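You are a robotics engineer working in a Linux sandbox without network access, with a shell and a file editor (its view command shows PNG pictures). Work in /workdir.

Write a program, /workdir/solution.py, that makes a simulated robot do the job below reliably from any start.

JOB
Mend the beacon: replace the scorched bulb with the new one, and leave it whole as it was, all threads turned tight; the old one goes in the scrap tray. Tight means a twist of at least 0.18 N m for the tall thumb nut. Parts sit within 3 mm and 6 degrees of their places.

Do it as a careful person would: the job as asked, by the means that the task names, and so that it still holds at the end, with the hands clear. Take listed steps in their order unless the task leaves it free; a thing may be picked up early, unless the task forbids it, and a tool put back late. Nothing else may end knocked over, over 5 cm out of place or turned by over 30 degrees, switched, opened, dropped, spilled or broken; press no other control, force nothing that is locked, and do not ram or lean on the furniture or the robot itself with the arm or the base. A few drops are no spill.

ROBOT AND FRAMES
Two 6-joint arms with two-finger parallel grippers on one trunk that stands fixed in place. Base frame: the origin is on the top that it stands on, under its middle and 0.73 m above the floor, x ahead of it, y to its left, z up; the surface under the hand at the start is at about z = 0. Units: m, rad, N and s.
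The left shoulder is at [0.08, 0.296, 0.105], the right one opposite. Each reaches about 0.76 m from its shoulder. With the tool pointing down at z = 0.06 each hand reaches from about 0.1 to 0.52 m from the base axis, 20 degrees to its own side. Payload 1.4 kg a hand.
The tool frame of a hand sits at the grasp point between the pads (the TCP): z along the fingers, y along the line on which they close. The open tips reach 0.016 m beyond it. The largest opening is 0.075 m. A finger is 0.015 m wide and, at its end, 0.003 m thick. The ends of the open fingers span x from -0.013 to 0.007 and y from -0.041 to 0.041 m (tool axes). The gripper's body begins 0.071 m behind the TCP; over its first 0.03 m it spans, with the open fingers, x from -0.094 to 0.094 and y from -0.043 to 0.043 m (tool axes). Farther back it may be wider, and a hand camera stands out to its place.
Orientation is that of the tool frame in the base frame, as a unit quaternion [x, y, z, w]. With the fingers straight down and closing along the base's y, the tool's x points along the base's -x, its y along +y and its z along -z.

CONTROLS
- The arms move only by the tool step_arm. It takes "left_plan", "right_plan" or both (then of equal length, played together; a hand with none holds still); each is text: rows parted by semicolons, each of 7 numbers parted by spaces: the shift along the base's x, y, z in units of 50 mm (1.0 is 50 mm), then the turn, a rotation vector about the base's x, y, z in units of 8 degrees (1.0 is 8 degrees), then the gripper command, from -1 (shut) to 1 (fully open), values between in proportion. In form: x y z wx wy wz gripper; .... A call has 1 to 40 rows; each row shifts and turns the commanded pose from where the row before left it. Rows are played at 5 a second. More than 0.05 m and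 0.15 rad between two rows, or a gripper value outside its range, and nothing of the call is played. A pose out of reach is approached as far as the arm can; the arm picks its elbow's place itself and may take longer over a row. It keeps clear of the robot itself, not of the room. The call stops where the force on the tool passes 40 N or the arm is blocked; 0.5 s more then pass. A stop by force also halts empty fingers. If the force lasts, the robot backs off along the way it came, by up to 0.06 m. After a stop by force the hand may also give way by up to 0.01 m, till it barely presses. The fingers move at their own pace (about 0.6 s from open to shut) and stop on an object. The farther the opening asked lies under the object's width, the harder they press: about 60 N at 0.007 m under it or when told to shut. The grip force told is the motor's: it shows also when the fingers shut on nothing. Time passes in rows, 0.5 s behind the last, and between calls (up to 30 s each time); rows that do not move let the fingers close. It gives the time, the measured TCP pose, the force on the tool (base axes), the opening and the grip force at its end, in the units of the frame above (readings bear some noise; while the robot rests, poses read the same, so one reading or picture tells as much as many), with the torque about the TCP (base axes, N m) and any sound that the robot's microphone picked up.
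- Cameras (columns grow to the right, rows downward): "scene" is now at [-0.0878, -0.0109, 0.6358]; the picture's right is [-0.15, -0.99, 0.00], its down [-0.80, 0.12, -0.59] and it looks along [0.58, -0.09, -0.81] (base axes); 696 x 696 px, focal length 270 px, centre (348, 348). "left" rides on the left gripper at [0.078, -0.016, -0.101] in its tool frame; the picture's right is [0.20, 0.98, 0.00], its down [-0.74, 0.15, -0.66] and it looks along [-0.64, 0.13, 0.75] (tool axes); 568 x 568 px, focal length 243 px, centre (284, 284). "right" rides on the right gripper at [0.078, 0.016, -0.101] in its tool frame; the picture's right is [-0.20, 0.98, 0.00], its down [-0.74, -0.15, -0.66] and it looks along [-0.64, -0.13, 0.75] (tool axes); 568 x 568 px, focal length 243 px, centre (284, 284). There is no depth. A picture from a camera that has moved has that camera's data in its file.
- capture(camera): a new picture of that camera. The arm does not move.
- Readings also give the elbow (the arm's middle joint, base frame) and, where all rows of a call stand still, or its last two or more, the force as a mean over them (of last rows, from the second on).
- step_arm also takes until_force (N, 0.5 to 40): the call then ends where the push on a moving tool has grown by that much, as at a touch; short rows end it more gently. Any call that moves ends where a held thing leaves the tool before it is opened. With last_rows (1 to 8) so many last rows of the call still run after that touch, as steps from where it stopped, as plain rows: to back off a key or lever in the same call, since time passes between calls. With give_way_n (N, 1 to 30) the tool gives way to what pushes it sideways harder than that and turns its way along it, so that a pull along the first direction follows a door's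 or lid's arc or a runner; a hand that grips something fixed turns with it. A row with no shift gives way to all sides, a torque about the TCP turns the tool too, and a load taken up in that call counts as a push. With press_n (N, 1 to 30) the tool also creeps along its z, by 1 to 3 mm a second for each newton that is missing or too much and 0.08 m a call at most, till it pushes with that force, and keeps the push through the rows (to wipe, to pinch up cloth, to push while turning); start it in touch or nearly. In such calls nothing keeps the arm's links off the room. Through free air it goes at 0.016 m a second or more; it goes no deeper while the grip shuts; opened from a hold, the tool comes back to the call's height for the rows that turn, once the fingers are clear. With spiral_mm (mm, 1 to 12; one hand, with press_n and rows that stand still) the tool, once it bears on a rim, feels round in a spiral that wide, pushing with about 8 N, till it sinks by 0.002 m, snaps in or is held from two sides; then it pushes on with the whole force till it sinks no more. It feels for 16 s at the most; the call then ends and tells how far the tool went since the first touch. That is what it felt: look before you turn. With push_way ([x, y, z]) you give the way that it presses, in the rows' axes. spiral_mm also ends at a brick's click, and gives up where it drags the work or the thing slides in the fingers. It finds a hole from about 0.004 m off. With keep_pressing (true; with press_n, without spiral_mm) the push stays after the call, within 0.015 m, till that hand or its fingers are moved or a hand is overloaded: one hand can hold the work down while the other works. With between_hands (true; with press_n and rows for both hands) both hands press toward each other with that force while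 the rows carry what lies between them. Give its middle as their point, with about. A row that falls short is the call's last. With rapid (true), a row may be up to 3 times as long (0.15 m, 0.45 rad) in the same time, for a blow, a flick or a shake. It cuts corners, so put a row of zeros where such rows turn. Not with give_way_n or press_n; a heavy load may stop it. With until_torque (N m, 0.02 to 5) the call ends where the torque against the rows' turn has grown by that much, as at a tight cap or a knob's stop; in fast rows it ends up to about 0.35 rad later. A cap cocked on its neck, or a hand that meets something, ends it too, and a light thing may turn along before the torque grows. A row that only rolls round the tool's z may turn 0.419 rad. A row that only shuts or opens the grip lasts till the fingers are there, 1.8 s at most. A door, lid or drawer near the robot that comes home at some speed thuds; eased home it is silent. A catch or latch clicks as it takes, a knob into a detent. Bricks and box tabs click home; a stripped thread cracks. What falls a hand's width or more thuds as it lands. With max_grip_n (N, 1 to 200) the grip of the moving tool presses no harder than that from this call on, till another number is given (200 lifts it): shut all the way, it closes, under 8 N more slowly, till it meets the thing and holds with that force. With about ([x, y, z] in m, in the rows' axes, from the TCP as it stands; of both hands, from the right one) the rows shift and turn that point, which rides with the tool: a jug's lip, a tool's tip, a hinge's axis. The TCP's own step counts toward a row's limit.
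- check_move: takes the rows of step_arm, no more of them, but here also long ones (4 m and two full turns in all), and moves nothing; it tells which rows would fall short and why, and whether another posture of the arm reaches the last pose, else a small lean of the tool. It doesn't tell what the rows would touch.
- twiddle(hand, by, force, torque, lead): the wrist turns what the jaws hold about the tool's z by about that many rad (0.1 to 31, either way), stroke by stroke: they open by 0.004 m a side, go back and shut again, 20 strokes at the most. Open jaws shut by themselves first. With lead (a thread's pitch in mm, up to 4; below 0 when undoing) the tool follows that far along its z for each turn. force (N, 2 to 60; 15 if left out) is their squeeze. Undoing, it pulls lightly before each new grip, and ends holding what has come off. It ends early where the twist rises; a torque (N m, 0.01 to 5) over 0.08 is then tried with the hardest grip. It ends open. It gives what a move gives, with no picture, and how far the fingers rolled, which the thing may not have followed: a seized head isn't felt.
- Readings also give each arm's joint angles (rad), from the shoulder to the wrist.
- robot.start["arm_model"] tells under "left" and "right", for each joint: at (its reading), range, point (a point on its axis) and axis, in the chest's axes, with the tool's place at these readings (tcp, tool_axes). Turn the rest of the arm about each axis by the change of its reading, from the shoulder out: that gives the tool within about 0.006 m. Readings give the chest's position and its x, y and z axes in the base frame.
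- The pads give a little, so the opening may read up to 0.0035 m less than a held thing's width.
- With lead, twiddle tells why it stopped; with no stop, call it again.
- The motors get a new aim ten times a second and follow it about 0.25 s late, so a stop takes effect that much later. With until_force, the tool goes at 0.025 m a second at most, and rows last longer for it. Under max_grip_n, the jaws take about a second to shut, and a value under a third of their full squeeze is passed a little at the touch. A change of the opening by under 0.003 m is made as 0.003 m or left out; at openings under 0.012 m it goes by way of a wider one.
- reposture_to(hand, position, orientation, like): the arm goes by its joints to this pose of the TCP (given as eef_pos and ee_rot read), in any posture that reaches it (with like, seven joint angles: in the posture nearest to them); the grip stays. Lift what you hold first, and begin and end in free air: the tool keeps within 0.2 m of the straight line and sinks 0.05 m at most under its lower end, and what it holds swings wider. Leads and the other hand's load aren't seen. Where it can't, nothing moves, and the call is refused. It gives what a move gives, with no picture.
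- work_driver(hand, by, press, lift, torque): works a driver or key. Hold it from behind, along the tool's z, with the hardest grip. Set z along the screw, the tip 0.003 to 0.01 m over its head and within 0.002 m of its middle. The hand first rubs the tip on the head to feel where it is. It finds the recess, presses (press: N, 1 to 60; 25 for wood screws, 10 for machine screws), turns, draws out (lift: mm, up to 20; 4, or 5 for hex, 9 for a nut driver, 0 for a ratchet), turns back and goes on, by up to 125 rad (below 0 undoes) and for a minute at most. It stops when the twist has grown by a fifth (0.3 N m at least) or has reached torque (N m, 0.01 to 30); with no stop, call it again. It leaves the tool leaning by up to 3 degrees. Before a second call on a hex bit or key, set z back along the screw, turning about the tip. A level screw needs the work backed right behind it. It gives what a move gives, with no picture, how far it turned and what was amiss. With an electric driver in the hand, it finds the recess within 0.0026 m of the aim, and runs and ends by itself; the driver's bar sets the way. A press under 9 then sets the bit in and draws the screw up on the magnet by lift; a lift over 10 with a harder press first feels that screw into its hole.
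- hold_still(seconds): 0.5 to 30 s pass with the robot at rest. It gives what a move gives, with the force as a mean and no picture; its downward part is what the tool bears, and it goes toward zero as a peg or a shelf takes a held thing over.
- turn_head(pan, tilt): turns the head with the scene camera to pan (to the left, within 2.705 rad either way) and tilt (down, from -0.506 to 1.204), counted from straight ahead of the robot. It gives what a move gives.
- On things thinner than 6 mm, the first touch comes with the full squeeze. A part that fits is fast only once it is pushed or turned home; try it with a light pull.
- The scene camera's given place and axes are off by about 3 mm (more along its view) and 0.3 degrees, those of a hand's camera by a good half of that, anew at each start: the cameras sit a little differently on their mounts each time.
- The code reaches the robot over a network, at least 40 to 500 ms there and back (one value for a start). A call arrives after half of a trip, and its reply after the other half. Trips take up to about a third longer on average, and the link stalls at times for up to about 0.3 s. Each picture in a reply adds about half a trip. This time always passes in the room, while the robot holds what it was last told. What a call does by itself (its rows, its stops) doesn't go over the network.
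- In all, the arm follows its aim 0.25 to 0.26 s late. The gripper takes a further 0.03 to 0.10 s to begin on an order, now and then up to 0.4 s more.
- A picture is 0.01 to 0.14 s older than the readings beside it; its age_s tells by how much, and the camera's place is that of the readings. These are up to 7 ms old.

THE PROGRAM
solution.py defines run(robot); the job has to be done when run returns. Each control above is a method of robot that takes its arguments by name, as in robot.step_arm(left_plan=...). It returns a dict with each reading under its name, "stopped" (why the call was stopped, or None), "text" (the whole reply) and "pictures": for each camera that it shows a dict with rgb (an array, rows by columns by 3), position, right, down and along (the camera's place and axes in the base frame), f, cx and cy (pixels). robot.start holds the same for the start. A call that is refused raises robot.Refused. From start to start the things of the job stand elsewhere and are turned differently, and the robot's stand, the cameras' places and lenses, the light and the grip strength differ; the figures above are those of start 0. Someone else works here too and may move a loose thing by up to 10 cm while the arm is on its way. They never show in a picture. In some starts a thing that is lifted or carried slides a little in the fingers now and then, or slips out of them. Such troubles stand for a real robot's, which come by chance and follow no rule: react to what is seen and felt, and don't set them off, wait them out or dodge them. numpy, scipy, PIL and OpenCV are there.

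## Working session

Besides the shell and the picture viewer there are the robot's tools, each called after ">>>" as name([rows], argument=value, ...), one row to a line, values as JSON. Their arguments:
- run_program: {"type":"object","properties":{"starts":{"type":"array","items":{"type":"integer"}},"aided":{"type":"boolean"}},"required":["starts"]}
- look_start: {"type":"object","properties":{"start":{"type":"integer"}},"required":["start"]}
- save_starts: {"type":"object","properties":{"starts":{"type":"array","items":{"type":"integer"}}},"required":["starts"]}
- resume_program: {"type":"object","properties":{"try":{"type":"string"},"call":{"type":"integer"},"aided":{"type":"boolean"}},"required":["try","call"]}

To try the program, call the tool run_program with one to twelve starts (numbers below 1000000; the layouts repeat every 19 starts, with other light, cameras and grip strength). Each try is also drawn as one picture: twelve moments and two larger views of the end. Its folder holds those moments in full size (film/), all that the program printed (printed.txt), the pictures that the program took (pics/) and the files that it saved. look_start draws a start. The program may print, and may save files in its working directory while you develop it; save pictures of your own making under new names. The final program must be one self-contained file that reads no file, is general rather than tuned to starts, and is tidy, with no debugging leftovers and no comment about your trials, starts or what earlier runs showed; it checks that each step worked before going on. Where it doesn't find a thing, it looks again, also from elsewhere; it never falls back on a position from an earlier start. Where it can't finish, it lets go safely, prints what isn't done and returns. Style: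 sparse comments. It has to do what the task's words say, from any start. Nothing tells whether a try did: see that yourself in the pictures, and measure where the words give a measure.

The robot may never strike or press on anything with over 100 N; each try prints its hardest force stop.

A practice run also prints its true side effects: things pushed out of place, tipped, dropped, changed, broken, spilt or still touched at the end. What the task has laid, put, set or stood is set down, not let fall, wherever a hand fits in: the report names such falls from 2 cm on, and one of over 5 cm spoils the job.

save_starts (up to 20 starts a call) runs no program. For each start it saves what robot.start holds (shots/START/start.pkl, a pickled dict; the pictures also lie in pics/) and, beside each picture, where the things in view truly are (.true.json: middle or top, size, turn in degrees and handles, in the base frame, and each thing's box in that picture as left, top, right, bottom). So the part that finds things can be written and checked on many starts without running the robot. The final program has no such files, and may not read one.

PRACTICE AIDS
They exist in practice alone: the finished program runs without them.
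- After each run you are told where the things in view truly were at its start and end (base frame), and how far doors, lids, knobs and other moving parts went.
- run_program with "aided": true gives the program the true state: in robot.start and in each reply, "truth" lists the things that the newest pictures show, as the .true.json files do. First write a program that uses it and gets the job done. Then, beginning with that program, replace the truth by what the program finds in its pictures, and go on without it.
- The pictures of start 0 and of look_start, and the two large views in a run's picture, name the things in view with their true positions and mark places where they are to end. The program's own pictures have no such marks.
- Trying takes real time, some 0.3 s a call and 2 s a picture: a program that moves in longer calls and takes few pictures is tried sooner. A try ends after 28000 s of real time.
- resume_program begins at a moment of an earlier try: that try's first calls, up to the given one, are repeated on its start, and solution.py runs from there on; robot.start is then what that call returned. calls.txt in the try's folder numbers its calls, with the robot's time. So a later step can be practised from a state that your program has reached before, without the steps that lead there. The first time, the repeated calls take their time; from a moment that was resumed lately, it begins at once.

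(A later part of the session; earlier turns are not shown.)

View /workdir/v/m.png

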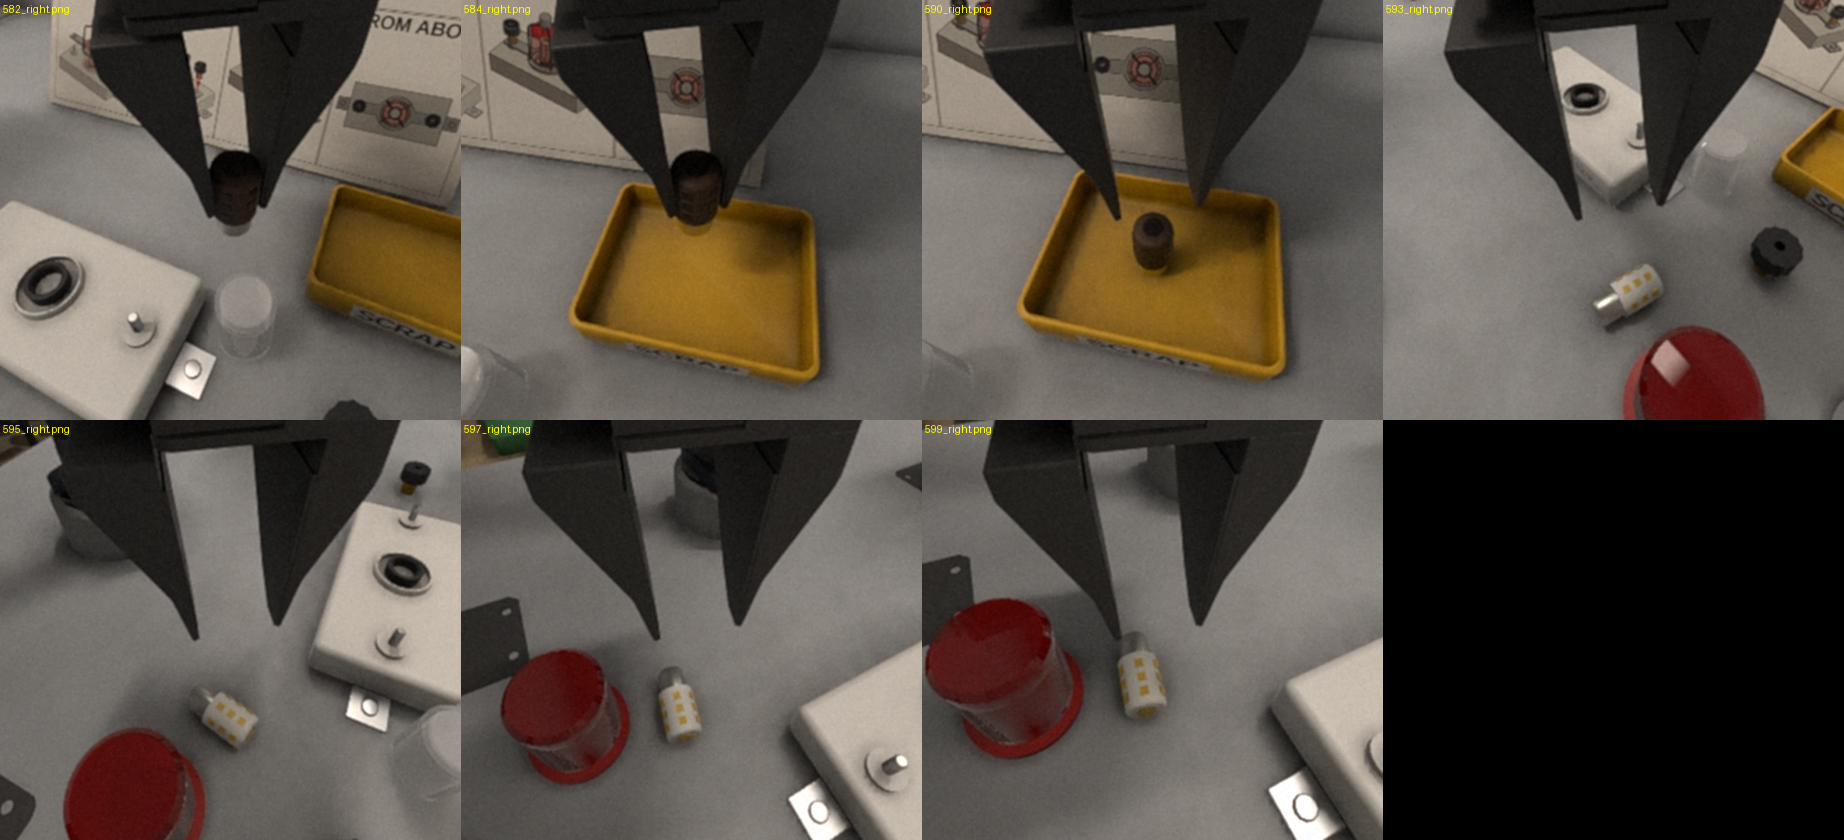

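```bash
cd /workdir && ls && wc -l src/*.py *.py && cat src/a_geom.py src/b_parts.py
```

```text
Ms.pkl
__pycache__
ba0.py
cal0.py
cal2.pkl
dbg.py
dev.py
devlib.py
exp.py
fing.py
fit0.py
fr.py
kin.py
meas.py
mont.py
pics
rect.py
runs
shots
solution.py
src
start0
state
t_cal.py
tips.py
v
  156 src/a_geom.py
   16 src/b_parts.py
  166 src/c_vision.py
  142 src/d_arm.py
  118 src/e_rig.py
   29 ba0.py
   25 cal0.py
   19 dbg.py
   31 dev.py
   25 devlib.py
   34 exp.py
   47 fing.py
  141 fit0.py
   12 fr.py
   40 kin.py
   37 meas.py
   20 mont.py
   17 rect.py
   21 solution.py
   26 t_cal.py
   12 tips.py
 1134 total
"""Mend the beacon: take it apart, swap the bulb, and build it up again."""
import cv2
import numpy as np
from scipy.ndimage import map_coordinates
from scipy.spatial import ConvexHull
from scipy.spatial.transform import Rotation

inv = np.linalg.inv
norm = np.linalg.norm
HANDS = ('left', 'right')
UP = np.array([0.0, 0.0, 1.0])
FULL = 0.075


class Trouble(Exception):
    """A step did not work."""


# ---------------------------------------------------------------- poses

def spin(v):
    a = float(np.sqrt(v[0] ** 2 + v[1] ** 2 + v[2] ** 2))
    if a < 1e-12:
        return np.eye(3)
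    K = np.array([[0, -v[2], v[1]], [v[2], 0, -v[0]], [-v[1], v[0], 0]]) / a
    return np.eye(3) + np.sin(a) * K + (1 - np.cos(a)) * K @ K


def rotvec(R):
    return cv2.Rodrigues(np.ascontiguousarray(R[:3, :3]))[0].ravel() if np.trace(R[:3, :3]) < 2.9 else _small(R)


def _small(R):
    v = np.array([R[2, 1] - R[1, 2], R[0, 2] - R[2, 0], R[1, 0] - R[0, 1]]) / 2
    s = norm(v)
    return v * np.arcsin(s) / s if s > 1e-12 else v


def pose(p=(0, 0, 0), R=np.eye(3)):
    T = np.eye(4)
    T[:3, :3], T[:3, 3] = R, p
    return T


def flat(x, y, yaw=0.0, z=0.0):
    return pose((x, y, z), spin((0, 0, yaw)))


def exp6(x):
    return pose(x[:3], spin(x[3:]))


def log6(T):
    return np.r_[T[:3, 3], rotvec(T)]


def gap(A, B):
    """Shift and turn, in the world's axes, that lead from pose A to pose B."""
    return np.r_[B[:3, 3] - A[:3, 3], rotvec(B[:3, :3] @ A[:3, :3].T)]


def shifted(T, d):
    d = np.r_[d, np.zeros(6 - len(d))]
    return pose(T[:3, 3] + d[:3], spin(d[3:]) @ T[:3, :3])


def raised(T, dz):
    return shifted(T, (0, 0, dz))


def carry(T, P):
    return np.asarray(P) @ T[:3, :3].T + T[:3, 3]


def unit(v):
    return np.asarray(v, float) / max(norm(v), 1e-12)


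def square(R):
    u, _, v = np.linalg.svd(R)
    return u @ v


def heading(v):
    return float(np.arctan2(v[1], v[0]))


def wrap(a, period=2 * np.pi):
    return (a + period / 2) % period - period / 2


def lean(T):
    return float(np.arccos(np.clip(T[2, 2], -1, 1)))


def facing(yaw, tilt=0.0):
    """Tool axes: fingers down, leaning by tilt toward the heading yaw, in which the camera looks."""
    return spin((0, 0, yaw)) @ spin((0, -tilt, 0)) @ np.diag([-1.0, 1.0, -1.0])


# ---------------------------------------------------------------- shapes

class Solid:
    """A convex piece; kind says how its outline shows (None: it only hides others)."""

    def __init__(self, points, kind=None):
        self.V, self.kind = np.array(points, float), kind
        self.planes = np.unique(np.round(ConvexHull(self.V).equations, 7), axis=0)
        self.middle = (self.V.min(0) + self.V.max(0)) / 2
        self.radius = norm(self.V - self.middle, axis=1).max()

    def hides(self, eye, P, slack):
        D = P - eye
        length = norm(D, axis=1)
        near = norm(np.cross(D, self.middle - eye), axis=1) < self.radius * length
        out = np.zeros(len(P), bool)
        if near.any():
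            den = D[near] @ self.planes[:, :3].T
            t = -(self.planes[:, :3] @ eye + self.planes[:, 3]) / np.where(np.abs(den) < 1e-12, 1e-12, den)
            t0, t1 = np.where(den < 0, t, -9).max(1), np.where(den >= 0, t, 9).min(1)
            out[near] = (t0 < t1) & (t1 > 0) & (t0 < 1 - slack / length[near])
        return out

    def distance(self, P):
        return (P @ self.planes[:, :3].T + self.planes[:, 3]).max(-1)


def drum(r, z0, z1, x=0.0, edge=0.0, n=32):
    rings = [(r, z0)]
    rings += [(r - edge * (1 - np.cos(b)), z1 - edge * (1 - np.sin(b)))
              for b in np.linspace(0, np.pi / 2, 4 if edge else 1)]
    return np.array([(x + q * np.cos(a), q * np.sin(a), z) for q, z in rings for a in np.arange(n) * 2 * np.pi / n])


def block(hx, hy, z0, z1, edge=0.0, x=0.0):
    arc = np.linspace(0, np.pi / 2, 4 if edge else 1)
    d = np.array([(np.cos(a) * np.cos(b), np.sin(a) * np.cos(b), np.sin(b)) for a in arc for b in arc])
    half = np.array([hx, hy, (z1 - z0) / 2]) - edge
    corners = [np.array([i, j, k]) * (half + edge * d) for i in (-1, 1) for j in (-1, 1) for k in (-1, 1)]
    return np.vstack(corners) + (x, 0, (z0 + z1) / 2)


def rod(a, b, r):
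    a, b = np.array(a, float), np.array(b, float)
    u = unit(np.cross(b - a, (0.3, 0.5, 0.8)))
    v = np.cross(unit(b - a), u)
    return np.array([p + r * (u * np.cos(t) + v * np.sin(t)) for p in (a, b) for t in np.arange(10) * np.pi / 5])


def fingers(width, kind='dark'):
    levels = [(0.0162, 0.005, -0.0073, 0.00255), (-0.012, 0.0058, -0.0289, 0.007), (-0.062, 0.006, -0.0492, 0.0278)]
    return [Solid([(x, side * (width / 2 + 0.0004 + y), z) for z, near, far, thick in pair
                   for x, y in ((near, 0), (far, 0), (near, thick), (far, 0.3 * thick))], kind)
            for side in (-1, 1) for pair in zip(levels, levels[1:])]


STUD = 0.064
WIRES = [(0.029 * np.cos(a), 0.029 * np.sin(a)) for a in np.radians([45, 135, 225, 315])]
BASE = [Solid(block(0.083, 0.043, -0.01, 0.028, 0.0048), 'warm'), Solid(block(0.1044, 0.0118, 0, 0.002), 'any')]
NUT = [Solid(drum(0.0128, 0.0156, 0.028), 'dark'), Solid(drum(0.0062, 0, 0.0156), 'warm'),
       Solid(drum(0.003, 0.028, 0.0284, n=16), 'dark')]
GUARD = ([Solid(drum(0.009, 0.056, 0.0708, edge=0.001), 'any'), Solid(drum(0.031, 0, 0.003), 'any'),
          Solid(block(0.074, 0.0099, 0, 0.003), 'any')]
         + [Solid(rod((x, y, 0.003), (x, y, 0.056), 0.0015)) for x, y in WIRES]
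         + [Solid(rod((0, 0, 0.058), (x, y, 0.058), 0.0015)) for x, y in WIRES])
LENS = [Solid(drum(0.023, 0.004, 0.0545, edge=0.0055), 'red'), Solid(drum(0.029, 0, 0.004), 'red')]


def moved(shape, T):
    return [Solid(carry(T, s.V), s.kind) for s in shape]
```

```bash
cd /workdir && cat src/c_vision.py src/d_arm.py
```

```text
# ---------------------------------------------------------------- outlines in pictures

class View:
    """A picture, the camera's pose, and what of the robot's own hand blocks the sight."""

    def __init__(self, picture, T=None):
        self.rgb, self.f = picture['rgb'], picture['f']
        self.c = np.array([picture['cx'], picture['cy']]) - 0.5
        self.given = pose(picture['position'], square(np.array([picture[k] for k in ('right', 'down', 'along')]).T))
        self.T = self.given if T is None else T
        self.own, self.last_row = [], self.rgb.shape[0] - 5
        rgb = self.rgb.astype(np.float32)
        tone = np.log(cv2.GaussianBlur(rgb, (0, 0), 1.0) + 12)
        self.F = np.dstack([cv2.GaussianBlur(rgb.mean(2), (0, 0), 0.7),
                            tone[..., 0] - tone[..., 2], tone[..., 0] - tone[..., 1]])
        self._slopes = {}

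    def flatten(self, Pc):
        return self.c + self.f * Pc[..., :2] / np.maximum(Pc[..., 2:], 1e-3)

    def pixel(self, P):
        return self.flatten(carry(inv(self.T), P))

    def ground(self, uv, z=0.0):
        uv = np.asarray(uv, float)
        d = np.concatenate([(uv - self.c) / self.f, np.ones(uv.shape[:-1] + (1,))], -1) @ self.T[:3, :3].T
        return self.T[:3, 3] + d * (z - self.T[2, 3]) / np.minimum(d[..., 2:], -1e-3)

    def inside(self, uv):
        return (uv > 4).all(-1) & (uv[..., 0] < self.rgb.shape[1] - 5) & (uv[..., 1] < self.last_row)

    def read(self, uv):
        at = [uv[..., 1], uv[..., 0]]
        return np.stack([map_coordinates(self.F[..., k], at, order=1, mode='nearest') for k in range(3)], -1)

    def slopes(self, blur):
        if blur not in self._slopes:
            G = cv2.GaussianBlur(self.F, (0, 0), blur)
            g = np.stack([cv2.Sobel(G, -1, 1, 0), cv2.Sobel(G, -1, 0, 1)], -1) * (0.5 + blur) / 4
            g[..., 0, :] /= G[..., :1] + 25
            self._slopes[blur] = g
        return self._slopes[blur]

    def blockers(self):
        return [(s, self.T @ T) for s, T in self.own]


KINDS = ('dark', 'warm', 'red', 'light', 'any')


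def strength(kind, g):
    """How well a step g (inside minus outside: lightness, warmth, redness) suits an outline of that kind."""
    light, warm, red = g[..., 0], g[..., 1], g[..., 2]
    return np.choose(kind, [-light, 0.7 * np.abs(light) + 2.5 * warm, 0.6 * red, light, norm(g, axis=-1)])


def outline(view, shape, T, others=(), step=2.5, hide=True):
    """Visible outline of a shape: points in its own frame, outward normals in the picture, kinds, pieces."""
    M = inv(view.T) @ T
    found = []
    for i, s in enumerate(shape):
        Pc = carry(M, s.V)
        if s.kind is None or Pc[:, 2].min() < 0.005:
            continue
        uv = view.flatten(Pc)
        a = cv2.convexHull(uv.astype(np.float32), returnPoints=False).ravel()
        b = np.roll(a, -1)
        side = norm(uv[b] - uv[a], axis=1) + 1e-9
        ends = np.r_[0, np.cumsum(side)]
        at = np.arange(step / 2, min(ends[-1], 4000), step)
        k = np.searchsorted(ends, at) - 1
        a, b, t = a[k], b[k], (at - ends[k]) / side[k]
        t = (t * Pc[a, 2] / (t * Pc[a, 2] + (1 - t) * Pc[b, 2]))[:, None]
        n = (uv[b] - uv[a])[:, ::-1] * (1, -1) / side[k, None]
        n *= np.sign(((uv[a] - uv.mean(0)) * n).sum(1))[:, None]
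        found.append((s.V[a] * (1 - t) + s.V[b] * t, n, np.full(len(k), KINDS.index(s.kind)), np.full(len(k), i)))
    if not found:
        return np.zeros((0, 3)), np.zeros((0, 2)), np.zeros(0, int), np.zeros(0, int)
    P, n, kind, piece = (np.concatenate(x) for x in zip(*found))
    Pc = carry(M, P)
    ok = carry(T, P)[:, 2] > -0.001
    if hide:
        ok &= view.inside(view.flatten(Pc))
        others = list(others) + view.blockers()
    pixel = np.c_[n, np.zeros(len(n))] * Pc[:, 2:] / view.f @ M[:3, :3]
    for i, (s, S) in enumerate([(s, T) for s in shape] + list(others)):
        eye, to_solid = carry(inv(S), view.T[:3, 3]), inv(S) @ T
        for off, slack in ((0, 3e-4), (2.2, 2e-3), (-2.2, 2e-3)):
            w = np.flatnonzero(ok & (piece != i))
            ok[w] = ~s.hides(eye, carry(to_solid, P[w] + off * pixel[w]), slack)
    return P[ok], n[ok], kind[ok], piece[ok]


def nearest_edges(view, uv, n, kind, reach):
    s = np.arange(-reach - 1.5, reach + 1.51, 0.5)
    F = view.read(uv[:, None] + s[None, :, None] * n[:, None])
    g = F[:, :-4] - F[:, 4:]
    g[..., 0] /= F[..., 0].mean(1, keepdims=True) + 25
    s, score = s[2:-2], strength(kind[:, None], g)
    peak = (score[:, 1:-1] >= score[:, :-2]) & (score[:, 1:-1] >= score[:, 2:])
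    k = np.argmax(np.clip(score[:, 1:-1], 0, None) * np.exp(-0.75 * (s[1:-1] / reach) ** 2) * peak, 1) + 1
    i = np.arange(len(k))
    a, b, c = score[i, k - 1], score[i, k], score[i, k + 1]
    d = s[k] + 0.5 * np.clip(0.5 * (a - c) / np.minimum(a - 2 * b + c, -1e-9), -1, 1)
    return d, np.clip((b - 0.03) / 0.1, 0, 1) * peak[i, k - 1]


class Fit:
    """Pose of a shape that lays its outline on the edges in some views, given a prior (mean T0, covariance S)."""

    def __init__(self, views, shape, T0, S, others=(), start=None, reaches=(6, 4, 3, 2, 2)):
        self.T, self.views = T0 if start is None else start, views
        prior = inv(S)
        for reach in reaches:
            self.marks = []
            for v in views:
                P, n, kind, piece = outline(v, shape, self.T, others)
                uv = v.pixel(carry(self.T, P))
                d, w = nearest_edges(v, uv, n, kind, reach)
                self.marks.append([P, n, uv + d[:, None] * n, w, d, piece])
            for _ in range(5):
                self.info, pull = np.zeros((6, 6)), np.zeros(6)
                for v, m in zip(views, self.marks):
                    P, n, target, w = m[:4]
                    M = inv(v.T) @ self.T
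                    Pc = carry(M, P)
                    m[4] = r = ((target - v.flatten(Pc)) * n).sum(1)
                    g = v.f / Pc[:, 2:] * np.c_[n, -(n * Pc[:, :2]).sum(1) / Pc[:, 2]] @ M[:3, :3]
                    J, W = np.c_[g, np.cross(P, g)], 2 * w / (1 + (r / (0.3 * reach)) ** 2) ** 2
                    self.info += J.T @ (J * W[:, None])
                    pull += J.T @ (W * r)
                off = log6(inv(T0) @ self.T)
                self.T = self.T @ exp6(np.linalg.solve(self.info + prior, pull - prior @ off))
        self.off = log6(inv(T0) @ self.T)
        self.cov = inv(self.info + prior)
        self.good = np.concatenate([(m[3] > 0.2) & (np.abs(m[4]) < 0.9) for m in self.marks])
        self.piece = np.concatenate([m[5] for m in self.marks])
        self.count = int(self.good.sum())
        self.share = self.count / max(len(self.good), 12)


def scores(view, P, n, kind, blur, cap=0.2):
    """Mean edge support of outline points P (hypotheses by points by 3, world) with picture normals n."""
    uv = view.pixel(P)
    seen = view.inside(uv)
    ij = np.clip(np.round(uv).astype(int), 0, view.rgb.shape[0] - 1)
    g = -(view.slopes(blur)[ij[..., 1], ij[..., 0]] * n[..., None, :]).sum(-1)
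    return (np.clip(strength(kind, g), -cap, cap) * seen).sum(-1) / max(len(kind), 1) / cap


def slide(view, shape, T, span, others=()):
    """Best start for a fit among small swings of the camera, up to span pixels."""
    P, n, kind, _ = outline(view, shape, T, others, step=4, hide=False)
    Pc = carry(inv(view.T) @ T, P)
    grid = np.arange(-span, span + 0.1, 2) / view.f
    rolls = np.radians([-5, -2.5, 0, 2.5, 5]) if span > 12 else [0]
    turns = np.array([spin((a, b, c)) for a in grid for b in grid for c in rolls])
    s = np.concatenate([scores(view, carry(view.T, Pc @ R.transpose(0, 2, 1)), n, kind, 1.3)
                        for R in np.array_split(turns, 1 + len(turns) // 500)])
    return view.T @ pose(R=turns[s.argmax()]) @ inv(view.T) @ T


def spread(*sigmas):
    return np.diag(np.square(sigmas))


# ---------------------------------------------------------------- the arms

class Chain:
    """Kinematics of one arm from the robot's own model."""

    def __init__(self, start, hand):
        m, used = start['arm_model'][hand], [0, 1, 3, 4, 5, 6]
        chest = pose(start['chest position'], square(np.array(start['chest axes']).T))
        self.at, self.range = np.array(m['at'])[used], np.array(m['range'])[used]
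        self.points = carry(chest, np.array(m['point'])[used])
        self.axes = np.array([unit(a) for a in np.array(m['axis'])[used]]) @ chest[:3, :3].T
        self.tool = chest @ pose(m['tcp'], square(np.array(m['tool_axes']).T))
        self.foot = self.points[0, :2]

    def forward(self, q):
        R, t = np.eye(3), np.zeros(3)
        axes, points = np.zeros((6, 3)), np.zeros((6, 3))
        for i in range(6):
            axes[i], points[i] = R @ self.axes[i], R @ self.points[i] + t
            R = R @ spin(self.axes[i] * (q[i] - self.at[i]))
            t = points[i] - R @ self.points[i]
        T = pose(t, R) @ self.tool
        return T, np.vstack([np.cross(axes, T[:3, 3] - points).T, axes.T]), points

    def solve(self, T, q=None):
        if q is None:
            d = T[:2, 3] - self.foot
            turn = wrap(heading(d) - heading(self.tool[:2, 3] - self.foot))
            roll = wrap(heading(np.cross(T[:3, 1], UP)) - heading(d))
            q = np.array([self.at[0] + turn * self.axes[0, 2], 0.2, 1.7, 1.0, 1.57, roll * np.sign(self.axes[5, 2])])
        q = np.array(q, float)
        for _ in range(25):
            now, J, _ = self.forward(q)
            e = gap(now, T)
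            if np.abs(e).max() < 2e-5:
                return q
            d = np.linalg.solve(J.T @ J + 1e-5 * np.eye(6), J.T @ e)
            q += d * min(1, 0.5 / np.abs(d).max())
        return None

    def margin(self, q):
        return -1.0 if q is None else float(min((q - self.range[:, 0]).min(), (self.range[:, 1] - q).min()))

    def load(self, q):
        """Rough gravity torques on the joints."""
        T, J, p = self.forward(q)
        masses = [((p[1] + p[2]) / 2, 12, 2), ((p[2] + p[3]) / 2, 9, 3), (p[4], 4, 4), ((p[5] + T[:3, 3]) / 2, 8, 6)]
        torque = np.zeros(6)
        for at, weight, joints in masses:
            torque[:joints] += (np.cross(at - p, (0, 0, -weight)) * J[3:].T).sum(1)[:joints]
        return torque


MOUNT = {'left': pose((0.0775, -0.0159, -0.1007), spin(np.radians([-34.33, -27.95, 74.72]))),
         'right': pose((0.0774, 0.0162, -0.10145), spin(np.radians([-29.47, -36.25, 96.83])))}
PLAY = np.radians([0.1, 0.1, 0.1, 0.15, 0.15, 0.2])


class Calibration:
    """Kalman filter over the beacon's place, each arm's joint offsets and sag, and the cameras' mounts."""
    FIRST = {'left': 3, 'right': 19, 'scene': 35}

    def __init__(self, start):
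        self.chain = {h: Chain(start, h) for h in HANDS}
        arm = np.r_[np.radians([1.0, 1.0, 1.0, 2.0, 2.5, 3.5]), 0.001, 0.001, 0.004, 0.004, [0.0012] * 3, [0.002] * 3]
        self.P = np.diag(np.r_[0.02, 0.02, 0.15, arm, arm, [0.003] * 3, [0.005] * 3] ** 2)
        self.x = np.zeros(len(self.P))

    def beacon(self, x=None):
        return flat(*(self.x if x is None else x)[:3])

    def bend(self, hand, q, x=None):
        a = (self.x if x is None else x)[self.FIRST[hand]:]
        return a[:6] + np.r_[0, a[6:10], 0] * self.chain[hand].load(q)

    def mount(self, hand, x=None):
        a = (self.x if x is None else x)[self.FIRST[hand]:]
        return MOUNT[hand] @ exp6(a[10:16])

    def tool(self, hand, q, x=None):
        return self.chain[hand].forward(q + self.bend(hand, q, x))[0]

    def joints(self, hand, T, near=None):
        """Joint readings at which the tool truly is at T."""
        q = self.chain[hand].solve(T, None if near is None else near + self.bend(hand, near))
        return None if q is None else q - self.bend(hand, q - self.x[self.FIRST[hand]:][:6])

    def camera(self, view, x=None):
        x = self.x if x is None else x
        if view.name == 'scene':
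            return view.given @ exp6(x[self.FIRST['scene']:])
        return self.tool(view.name, view.q, x) @ self.mount(view.name, x)

    def expect(self, seen):
        """Jacobian of the pose seen(x), as a small move in its own frame, with respect to the state."""
        back = inv(seen(self.x))
        return np.array([log6(back @ seen(self.x + d)) / 1e-5 for d in 1e-5 * np.eye(len(self.x))]).T

    def learn(self, G, S, fit):
        PG = self.P @ G.T
        self.x = self.x + PG @ np.linalg.solve(S, fit.off)
        self.P = self.P - PG @ fit.info @ inv(np.eye(6) + S @ fit.info) @ PG.T
        self.P = (self.P + self.P.T) / 2

    def see_fingers(self, view, width):
        own, view.own = view.own, []
        T = view.T @ inv(self.mount(view.name))
        G = self.expect(lambda x: inv(self.mount(view.name, x)))
        S = G @ self.P @ G.T + spread(1e-4, 1e-4, 1e-4, 5e-4, 5e-4, 5e-4)
        shape = fingers(width)
        fit = Fit([view], shape, T, S, reaches=(7, 5, 3, 2, 2))
        view.own = own
        if fit.count > 90:
            self.learn(G, S, fit)
        return fit

    def see_beacon(self, view, shape, others=()):
        """Fit the beacon in a view; a good fit teaches the filter and sets the view's pose."""
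        B = self.beacon()
        view.T = self.camera(view)
        G = self.expect(lambda x: inv(self.camera(view, x)) @ self.beacon(x))
        S = G @ self.P @ G.T + spread(2e-4, 2e-4, 2e-4, 1e-3, 1e-3, 1e-3)
        if view.name != 'scene':
            T, J, _ = self.chain[view.name].forward(view.q)
            J = np.vstack([J[:3] + np.cross(J[3:].T, B[:3, 3] - T[:3, 3]).T, J[3:]])
            J = np.kron(np.eye(2), B[:3, :3].T) @ J * PLAY
            S = S + J @ J.T
        doubt = np.sqrt(np.trace(S[:3, :3])) * view.f / norm(view.T[:3, 3] - B[:3, 3])
        if doubt > 2.5:
            start = slide(view, shape, B, min(40, 2 * int(1.5 * doubt + 2)))
            fit = Fit([view], shape, B, S, others, start, (6, 5, 4, 3, 2, 2))
        else:
            fit = Fit([view], shape, B, S, others, None, (4, 3, 2, 2))
        fit.ok = fit.count > 45 and fit.share > 0.45 and fit.off @ np.linalg.solve(S, fit.off) < 50
        if fit.ok:
            seen = inv(view.T) @ fit.T
            self.learn(G, S, fit)
            view.T = self.beacon() @ inv(seen)
            fit.T = self.beacon()
        return fit
```

```bash
cd /workdir && cat src/e_rig.py devlib.py exp.py
```

```text
ROW_UNITS = np.r_[[0.05] * 3, [np.radians(8)] * 3]
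RUN_UP = np.radians([0.6, 0.6, 0.6, 1.2, 1.2, 2.0])


class Rig:
    """The robot, moved and read in true poses."""

    def __init__(self, robot):
        self.robot, self.now = robot, dict(robot.start)
        self.cal = Calibration(robot.start)
        self.chain = self.cal.chain
        self.grip = {h: 1.0 for h in HANDS}
        self.aim = {h: self.q(h) for h in HANDS}
        self.lead = {h: np.zeros(6) for h in HANDS}

    def call(self, name, **args):
        reply = getattr(self.robot, name)(**args)
        self.now.update(reply)
        return reply

    def reading(self, hand):
        return pose(self.now[hand + '_eef_pos'], Rotation.from_quat(self.now[hand + '_ee_rot']).as_matrix())

    def q(self, hand):
        told = np.array(self.now[hand + '_joint angles'])[[0, 1, 3, 4, 5, 6]]
        q = self.chain[hand].solve(self.reading(hand), told)
        return told if q is None or np.abs(q - told).max() > 0.03 else q

    def tool(self, hand):
        return self.cal.tool(hand, self.q(hand))

    def width(self, hand):
        return self.now[hand + '_gripper_width']

    def force(self, hand):
        return np.array(self.now[hand + '_contact_force'])

    def look(self, name):
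        view = View(self.call('capture', camera=name)['pictures'][name])
        view.name = name
        if name != 'scene':
            view.q, view.last_row = self.q(name), 372
            view.own = [(s, inv(self.cal.mount(name))) for s in fingers(self.width(name))]
        view.T = self.cal.camera(view)
        return view

    def rows(self, hand, qs, speed=0.025, start=None):
        """Cut a way through joint readings into rows: (commanded joints, gripper command)."""
        chain, rows = self.chain[hand], []
        q0 = self.aim[hand] if start is None else start
        for q1 in qs:
            q1 = q1 + self.lead[hand]
            d = gap(chain.forward(q0)[0], chain.forward(q1)[0])
            n = 1 + int(max(norm(d[:3]) / speed, norm(d[3:]) / 0.135, np.abs(q1 - q0).max() / 0.16))
            rows += [(q0 + (q1 - q0) * k / n, self.grip[hand]) for k in range(1, n + 1)]
            q0 = q1
        return rows

    def play(self, hand, rows, **options):
        chain = self.chain[hand]
        for i in range(0, len(rows), 40):
            part = rows[i:i + 40]
            poses = [chain.forward(q)[0] for q in [self.aim[hand]] + [q for q, _ in part]]
            plan = ['%.4f %.4f %.4f %.4f %.4f %.4f %.4f' % (*gap(A, B) / ROW_UNITS, grip)
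                    for A, B, (_, grip) in zip(poses, poses[1:], part)]
            reply = self.call('step_arm', **{hand + '_plan': ';'.join(plan)}, **options)
            self.aim[hand], self.grip[hand] = part[-1]
            if reply['stopped']:
                self.aim[hand] = self.q(hand) + self.lead[hand]
                break
        return reply

    def follow(self, hand, qs, speed=0.025, rest=1, **options):
        rows = self.rows(hand, qs, speed)
        return self.play(hand, rows + rows[-1:] * rest, **options)

    def line(self, hand, T, q=None):
        """Joint readings along the straight line to T, or None if it leaves the arm's reach."""
        q = self.aim[hand] - self.lead[hand] if q is None else q
        start = self.cal.tool(hand, q)
        d, qs = gap(start, T), []
        n = 1 + int(max(norm(d[:3]) / 0.02, norm(d[3:]) / 0.13))
        for k in range(1, n + 1):
            q = self.cal.joints(hand, shifted(start, d * k / n), q)
            if self.chain[hand].margin(q) < 0:
                return None
            qs.append(q)
        return qs

    def straight(self, hand, T, **options):
        qs = self.line(hand, T)
        if qs is None:
            raise Trouble('the %s hand cannot reach %s' % (hand, np.round(T[:3, 3], 3)))
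        return self.follow(hand, qs, **options)

    def settle(self, hand, T, back=(0, 0, 0.008), tolerance=0.0005, tries=4):
        """Come to T from the same side again and again, leading each joint by what friction holds it back."""
        goal = self.cal.joints(hand, T, self.q(hand))
        before = self.cal.joints(hand, shifted(T, back), goal)
        if goal is None or before is None:
            raise Trouble('the %s hand cannot reach %s' % (hand, np.round(T[:3, 3], 3)))
        run_up = np.where(before > goal, 1, -1) * np.maximum(np.abs(before - goal), RUN_UP)
        for _ in range(tries):
            self.follow(hand, [goal + run_up, goal + run_up, goal + run_up / 2, goal])
            miss = gap(self.tool(hand), T)
            if norm(miss[:3]) < tolerance and norm(miss[3:]) < 16 * tolerance:
                break
            self.lead[hand] = self.lead[hand] + goal - self.q(hand)
        else:
            self.lead[hand] = self.aim[hand] - goal
        return miss

    def jaws(self, hand, width, force=None):
        grip = float(np.clip(2 * width / FULL - 1, -1, 1))
        self.play(hand, [(self.aim[hand], grip)] * 2, **({} if force is None else {'max_grip_n': force}))
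        return self.width(hand)


import glob,pickle,time,sys,os
exec(''.join(open(f).read() for f in sorted(glob.glob('/workdir/src/[a-y]_*.py'))))
from dbg import *
np.set_printoptions(precision=2,suppress=True,linewidth=190)
U=np.array([1e3,1e3,1e3,57.3,57.3,57.3])
def truth(r,name,i=0): return [t for t in r['truth'] if t['name']==name][i]
def brief(r,h):
    skip=('eef','ee_rot','elbow','chest','head','joints allow','joint angles',('left' if h=='right' else 'right')+'_')
    return ' | '.join(l for l in r['text'].split('\n') if not any(s in l for s in skip))
class Counting:
    def __init__(s,robot,n=0): s.r,s.n,s.start,s.Refused=robot,n,robot.start,robot.Refused
    def __getattr__(s,k):
        def f(**a):
            s.n+=1
            return getattr(s.r,k)(**a)
        return f
def mark(g,name,**extra):
    r,g.robot=g.robot,None
    now=g.now;g.now={k:v for k,v in now.items() if k!='pictures'}
    pickle.dump((g,r.n,extra),open('/workdir/state/%s.pkl'%name,'wb'));g.robot=r;g.now=now
    print('MARK',name,'call',r.n,os.path.basename(os.getcwd()))
def unmark(robot,name):
    g,n,extra=pickle.load(open('/workdir/state/%s.pkl'%name,'rb'));g.robot=Counting(robot,n);return g,extra
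def things(g,*names):
    return [(t['name'],t.get('centre'),t.get('yaw'),t.get('tilt')) for t in g.now.get('truth',[]) if any(n in t['name'] for n in names)]
from devlib import *
class X:
    def __init__(s,g): s.g=g;s.LOG=[]
    def look(s,h,tag=''):
        g=s.g;v=g.look(h);s.LOG.append((tag,v.name,v.rgb,v.T,v.f,v.c,getattr(v,'q',None),g.width(h) if h!='scene' else 0,g.now.get('truth')));pickle.dump(s.LOG,open('log.pkl','wb'));return v
    def go(s,h,T,**k):
        g=s.g;r=g.straight(h,T,**k);print('  go',gap(T,g.tool(h))*U,g.force(h),r['stopped'])
    def park(s,h,T):
        g=s.g;s.go(h,raised(T,g.tool(h)[2,3]-T[2,3]));s.go(h,raised(T,.01));s.go(h,raised(T,-.004),speed=.003);g.jaws(h,min(.075,g.width(h)+.012));s.go(h,raised(T,.05));s.look(h,'parked')
def pinch(p,R,depth=.011): return pose(np.array(p)-R[:,2]*depth,R)
def plan_text(g,h,qs):
    P=[g.chain[h].forward(q)[0] for q in [g.aim[h]]+list(qs)]
    return ';'.join('%.4f %.4f %.4f %.4f %.4f %.4f %.4f'%(*gap(A,B)/ROW_UNITS,g.grip[h]) for A,B in zip(P,P[1:]))
_play=Rig.play
FR=[]
def play(s,hand,rows,**o):
    q0=s.aim[hand];r=_play(s,hand,rows,**o)
    FR.append((hand,[q0]+[q for q,_ in rows],s.q(hand),np.r_[s.force(hand),s.now[hand+'_ft_torque']],s.width(hand),r['stopped']));pickle.dump(FR,open('fr.pkl','wb'))
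    extra=[l for l in r['text'].split('\n') if not l.startswith(('t:','left_','right_','chest','head pan','left joints','right joints'))]
    if extra:print('   TEXT',extra)
    return r
Rig.play=play
KP=np.array([80,80,80,10,10,10.]);FF=np.radians([.25,.35,.4,-.35,.25,.3])
def resync(g,h):
    R=g.reading(h);g.call('reposture_to',hand=h,position=list(R[:3,3]),orientation=list(Rotation.from_matrix(R[:3,:3]).as_quat()));g.aim[h]=g.chain[h].solve(R,g.q(h));g.lead[h]*=0
def settle2(g,h,T,n=3):
    for k in range(n):
        qs=g.line(h,T);rows=g.rows(h,qs);q,gr=rows[-1]
        g.play(h,rows+[(q+a*(-1)**i*FF,gr) for i,a in enumerate(np.linspace(2,0,7)) for _ in (0,1)]);e=gap(T,g.tool(h))
        if norm(e[:2])<.0005 and abs(e[2])<.0012:break
        g.lead[h]=g.lead[h]+(qs[-1]-g.q(h))*(1 if k==0 else .6)
    return k,e*U
def forced(g,h,T,w):
    q=g.cal.joints(h,T,g.q(h));return q+g.chain[h].forward(q)[1].T@np.r_[w,np.zeros(6-len(w))]/KP
```

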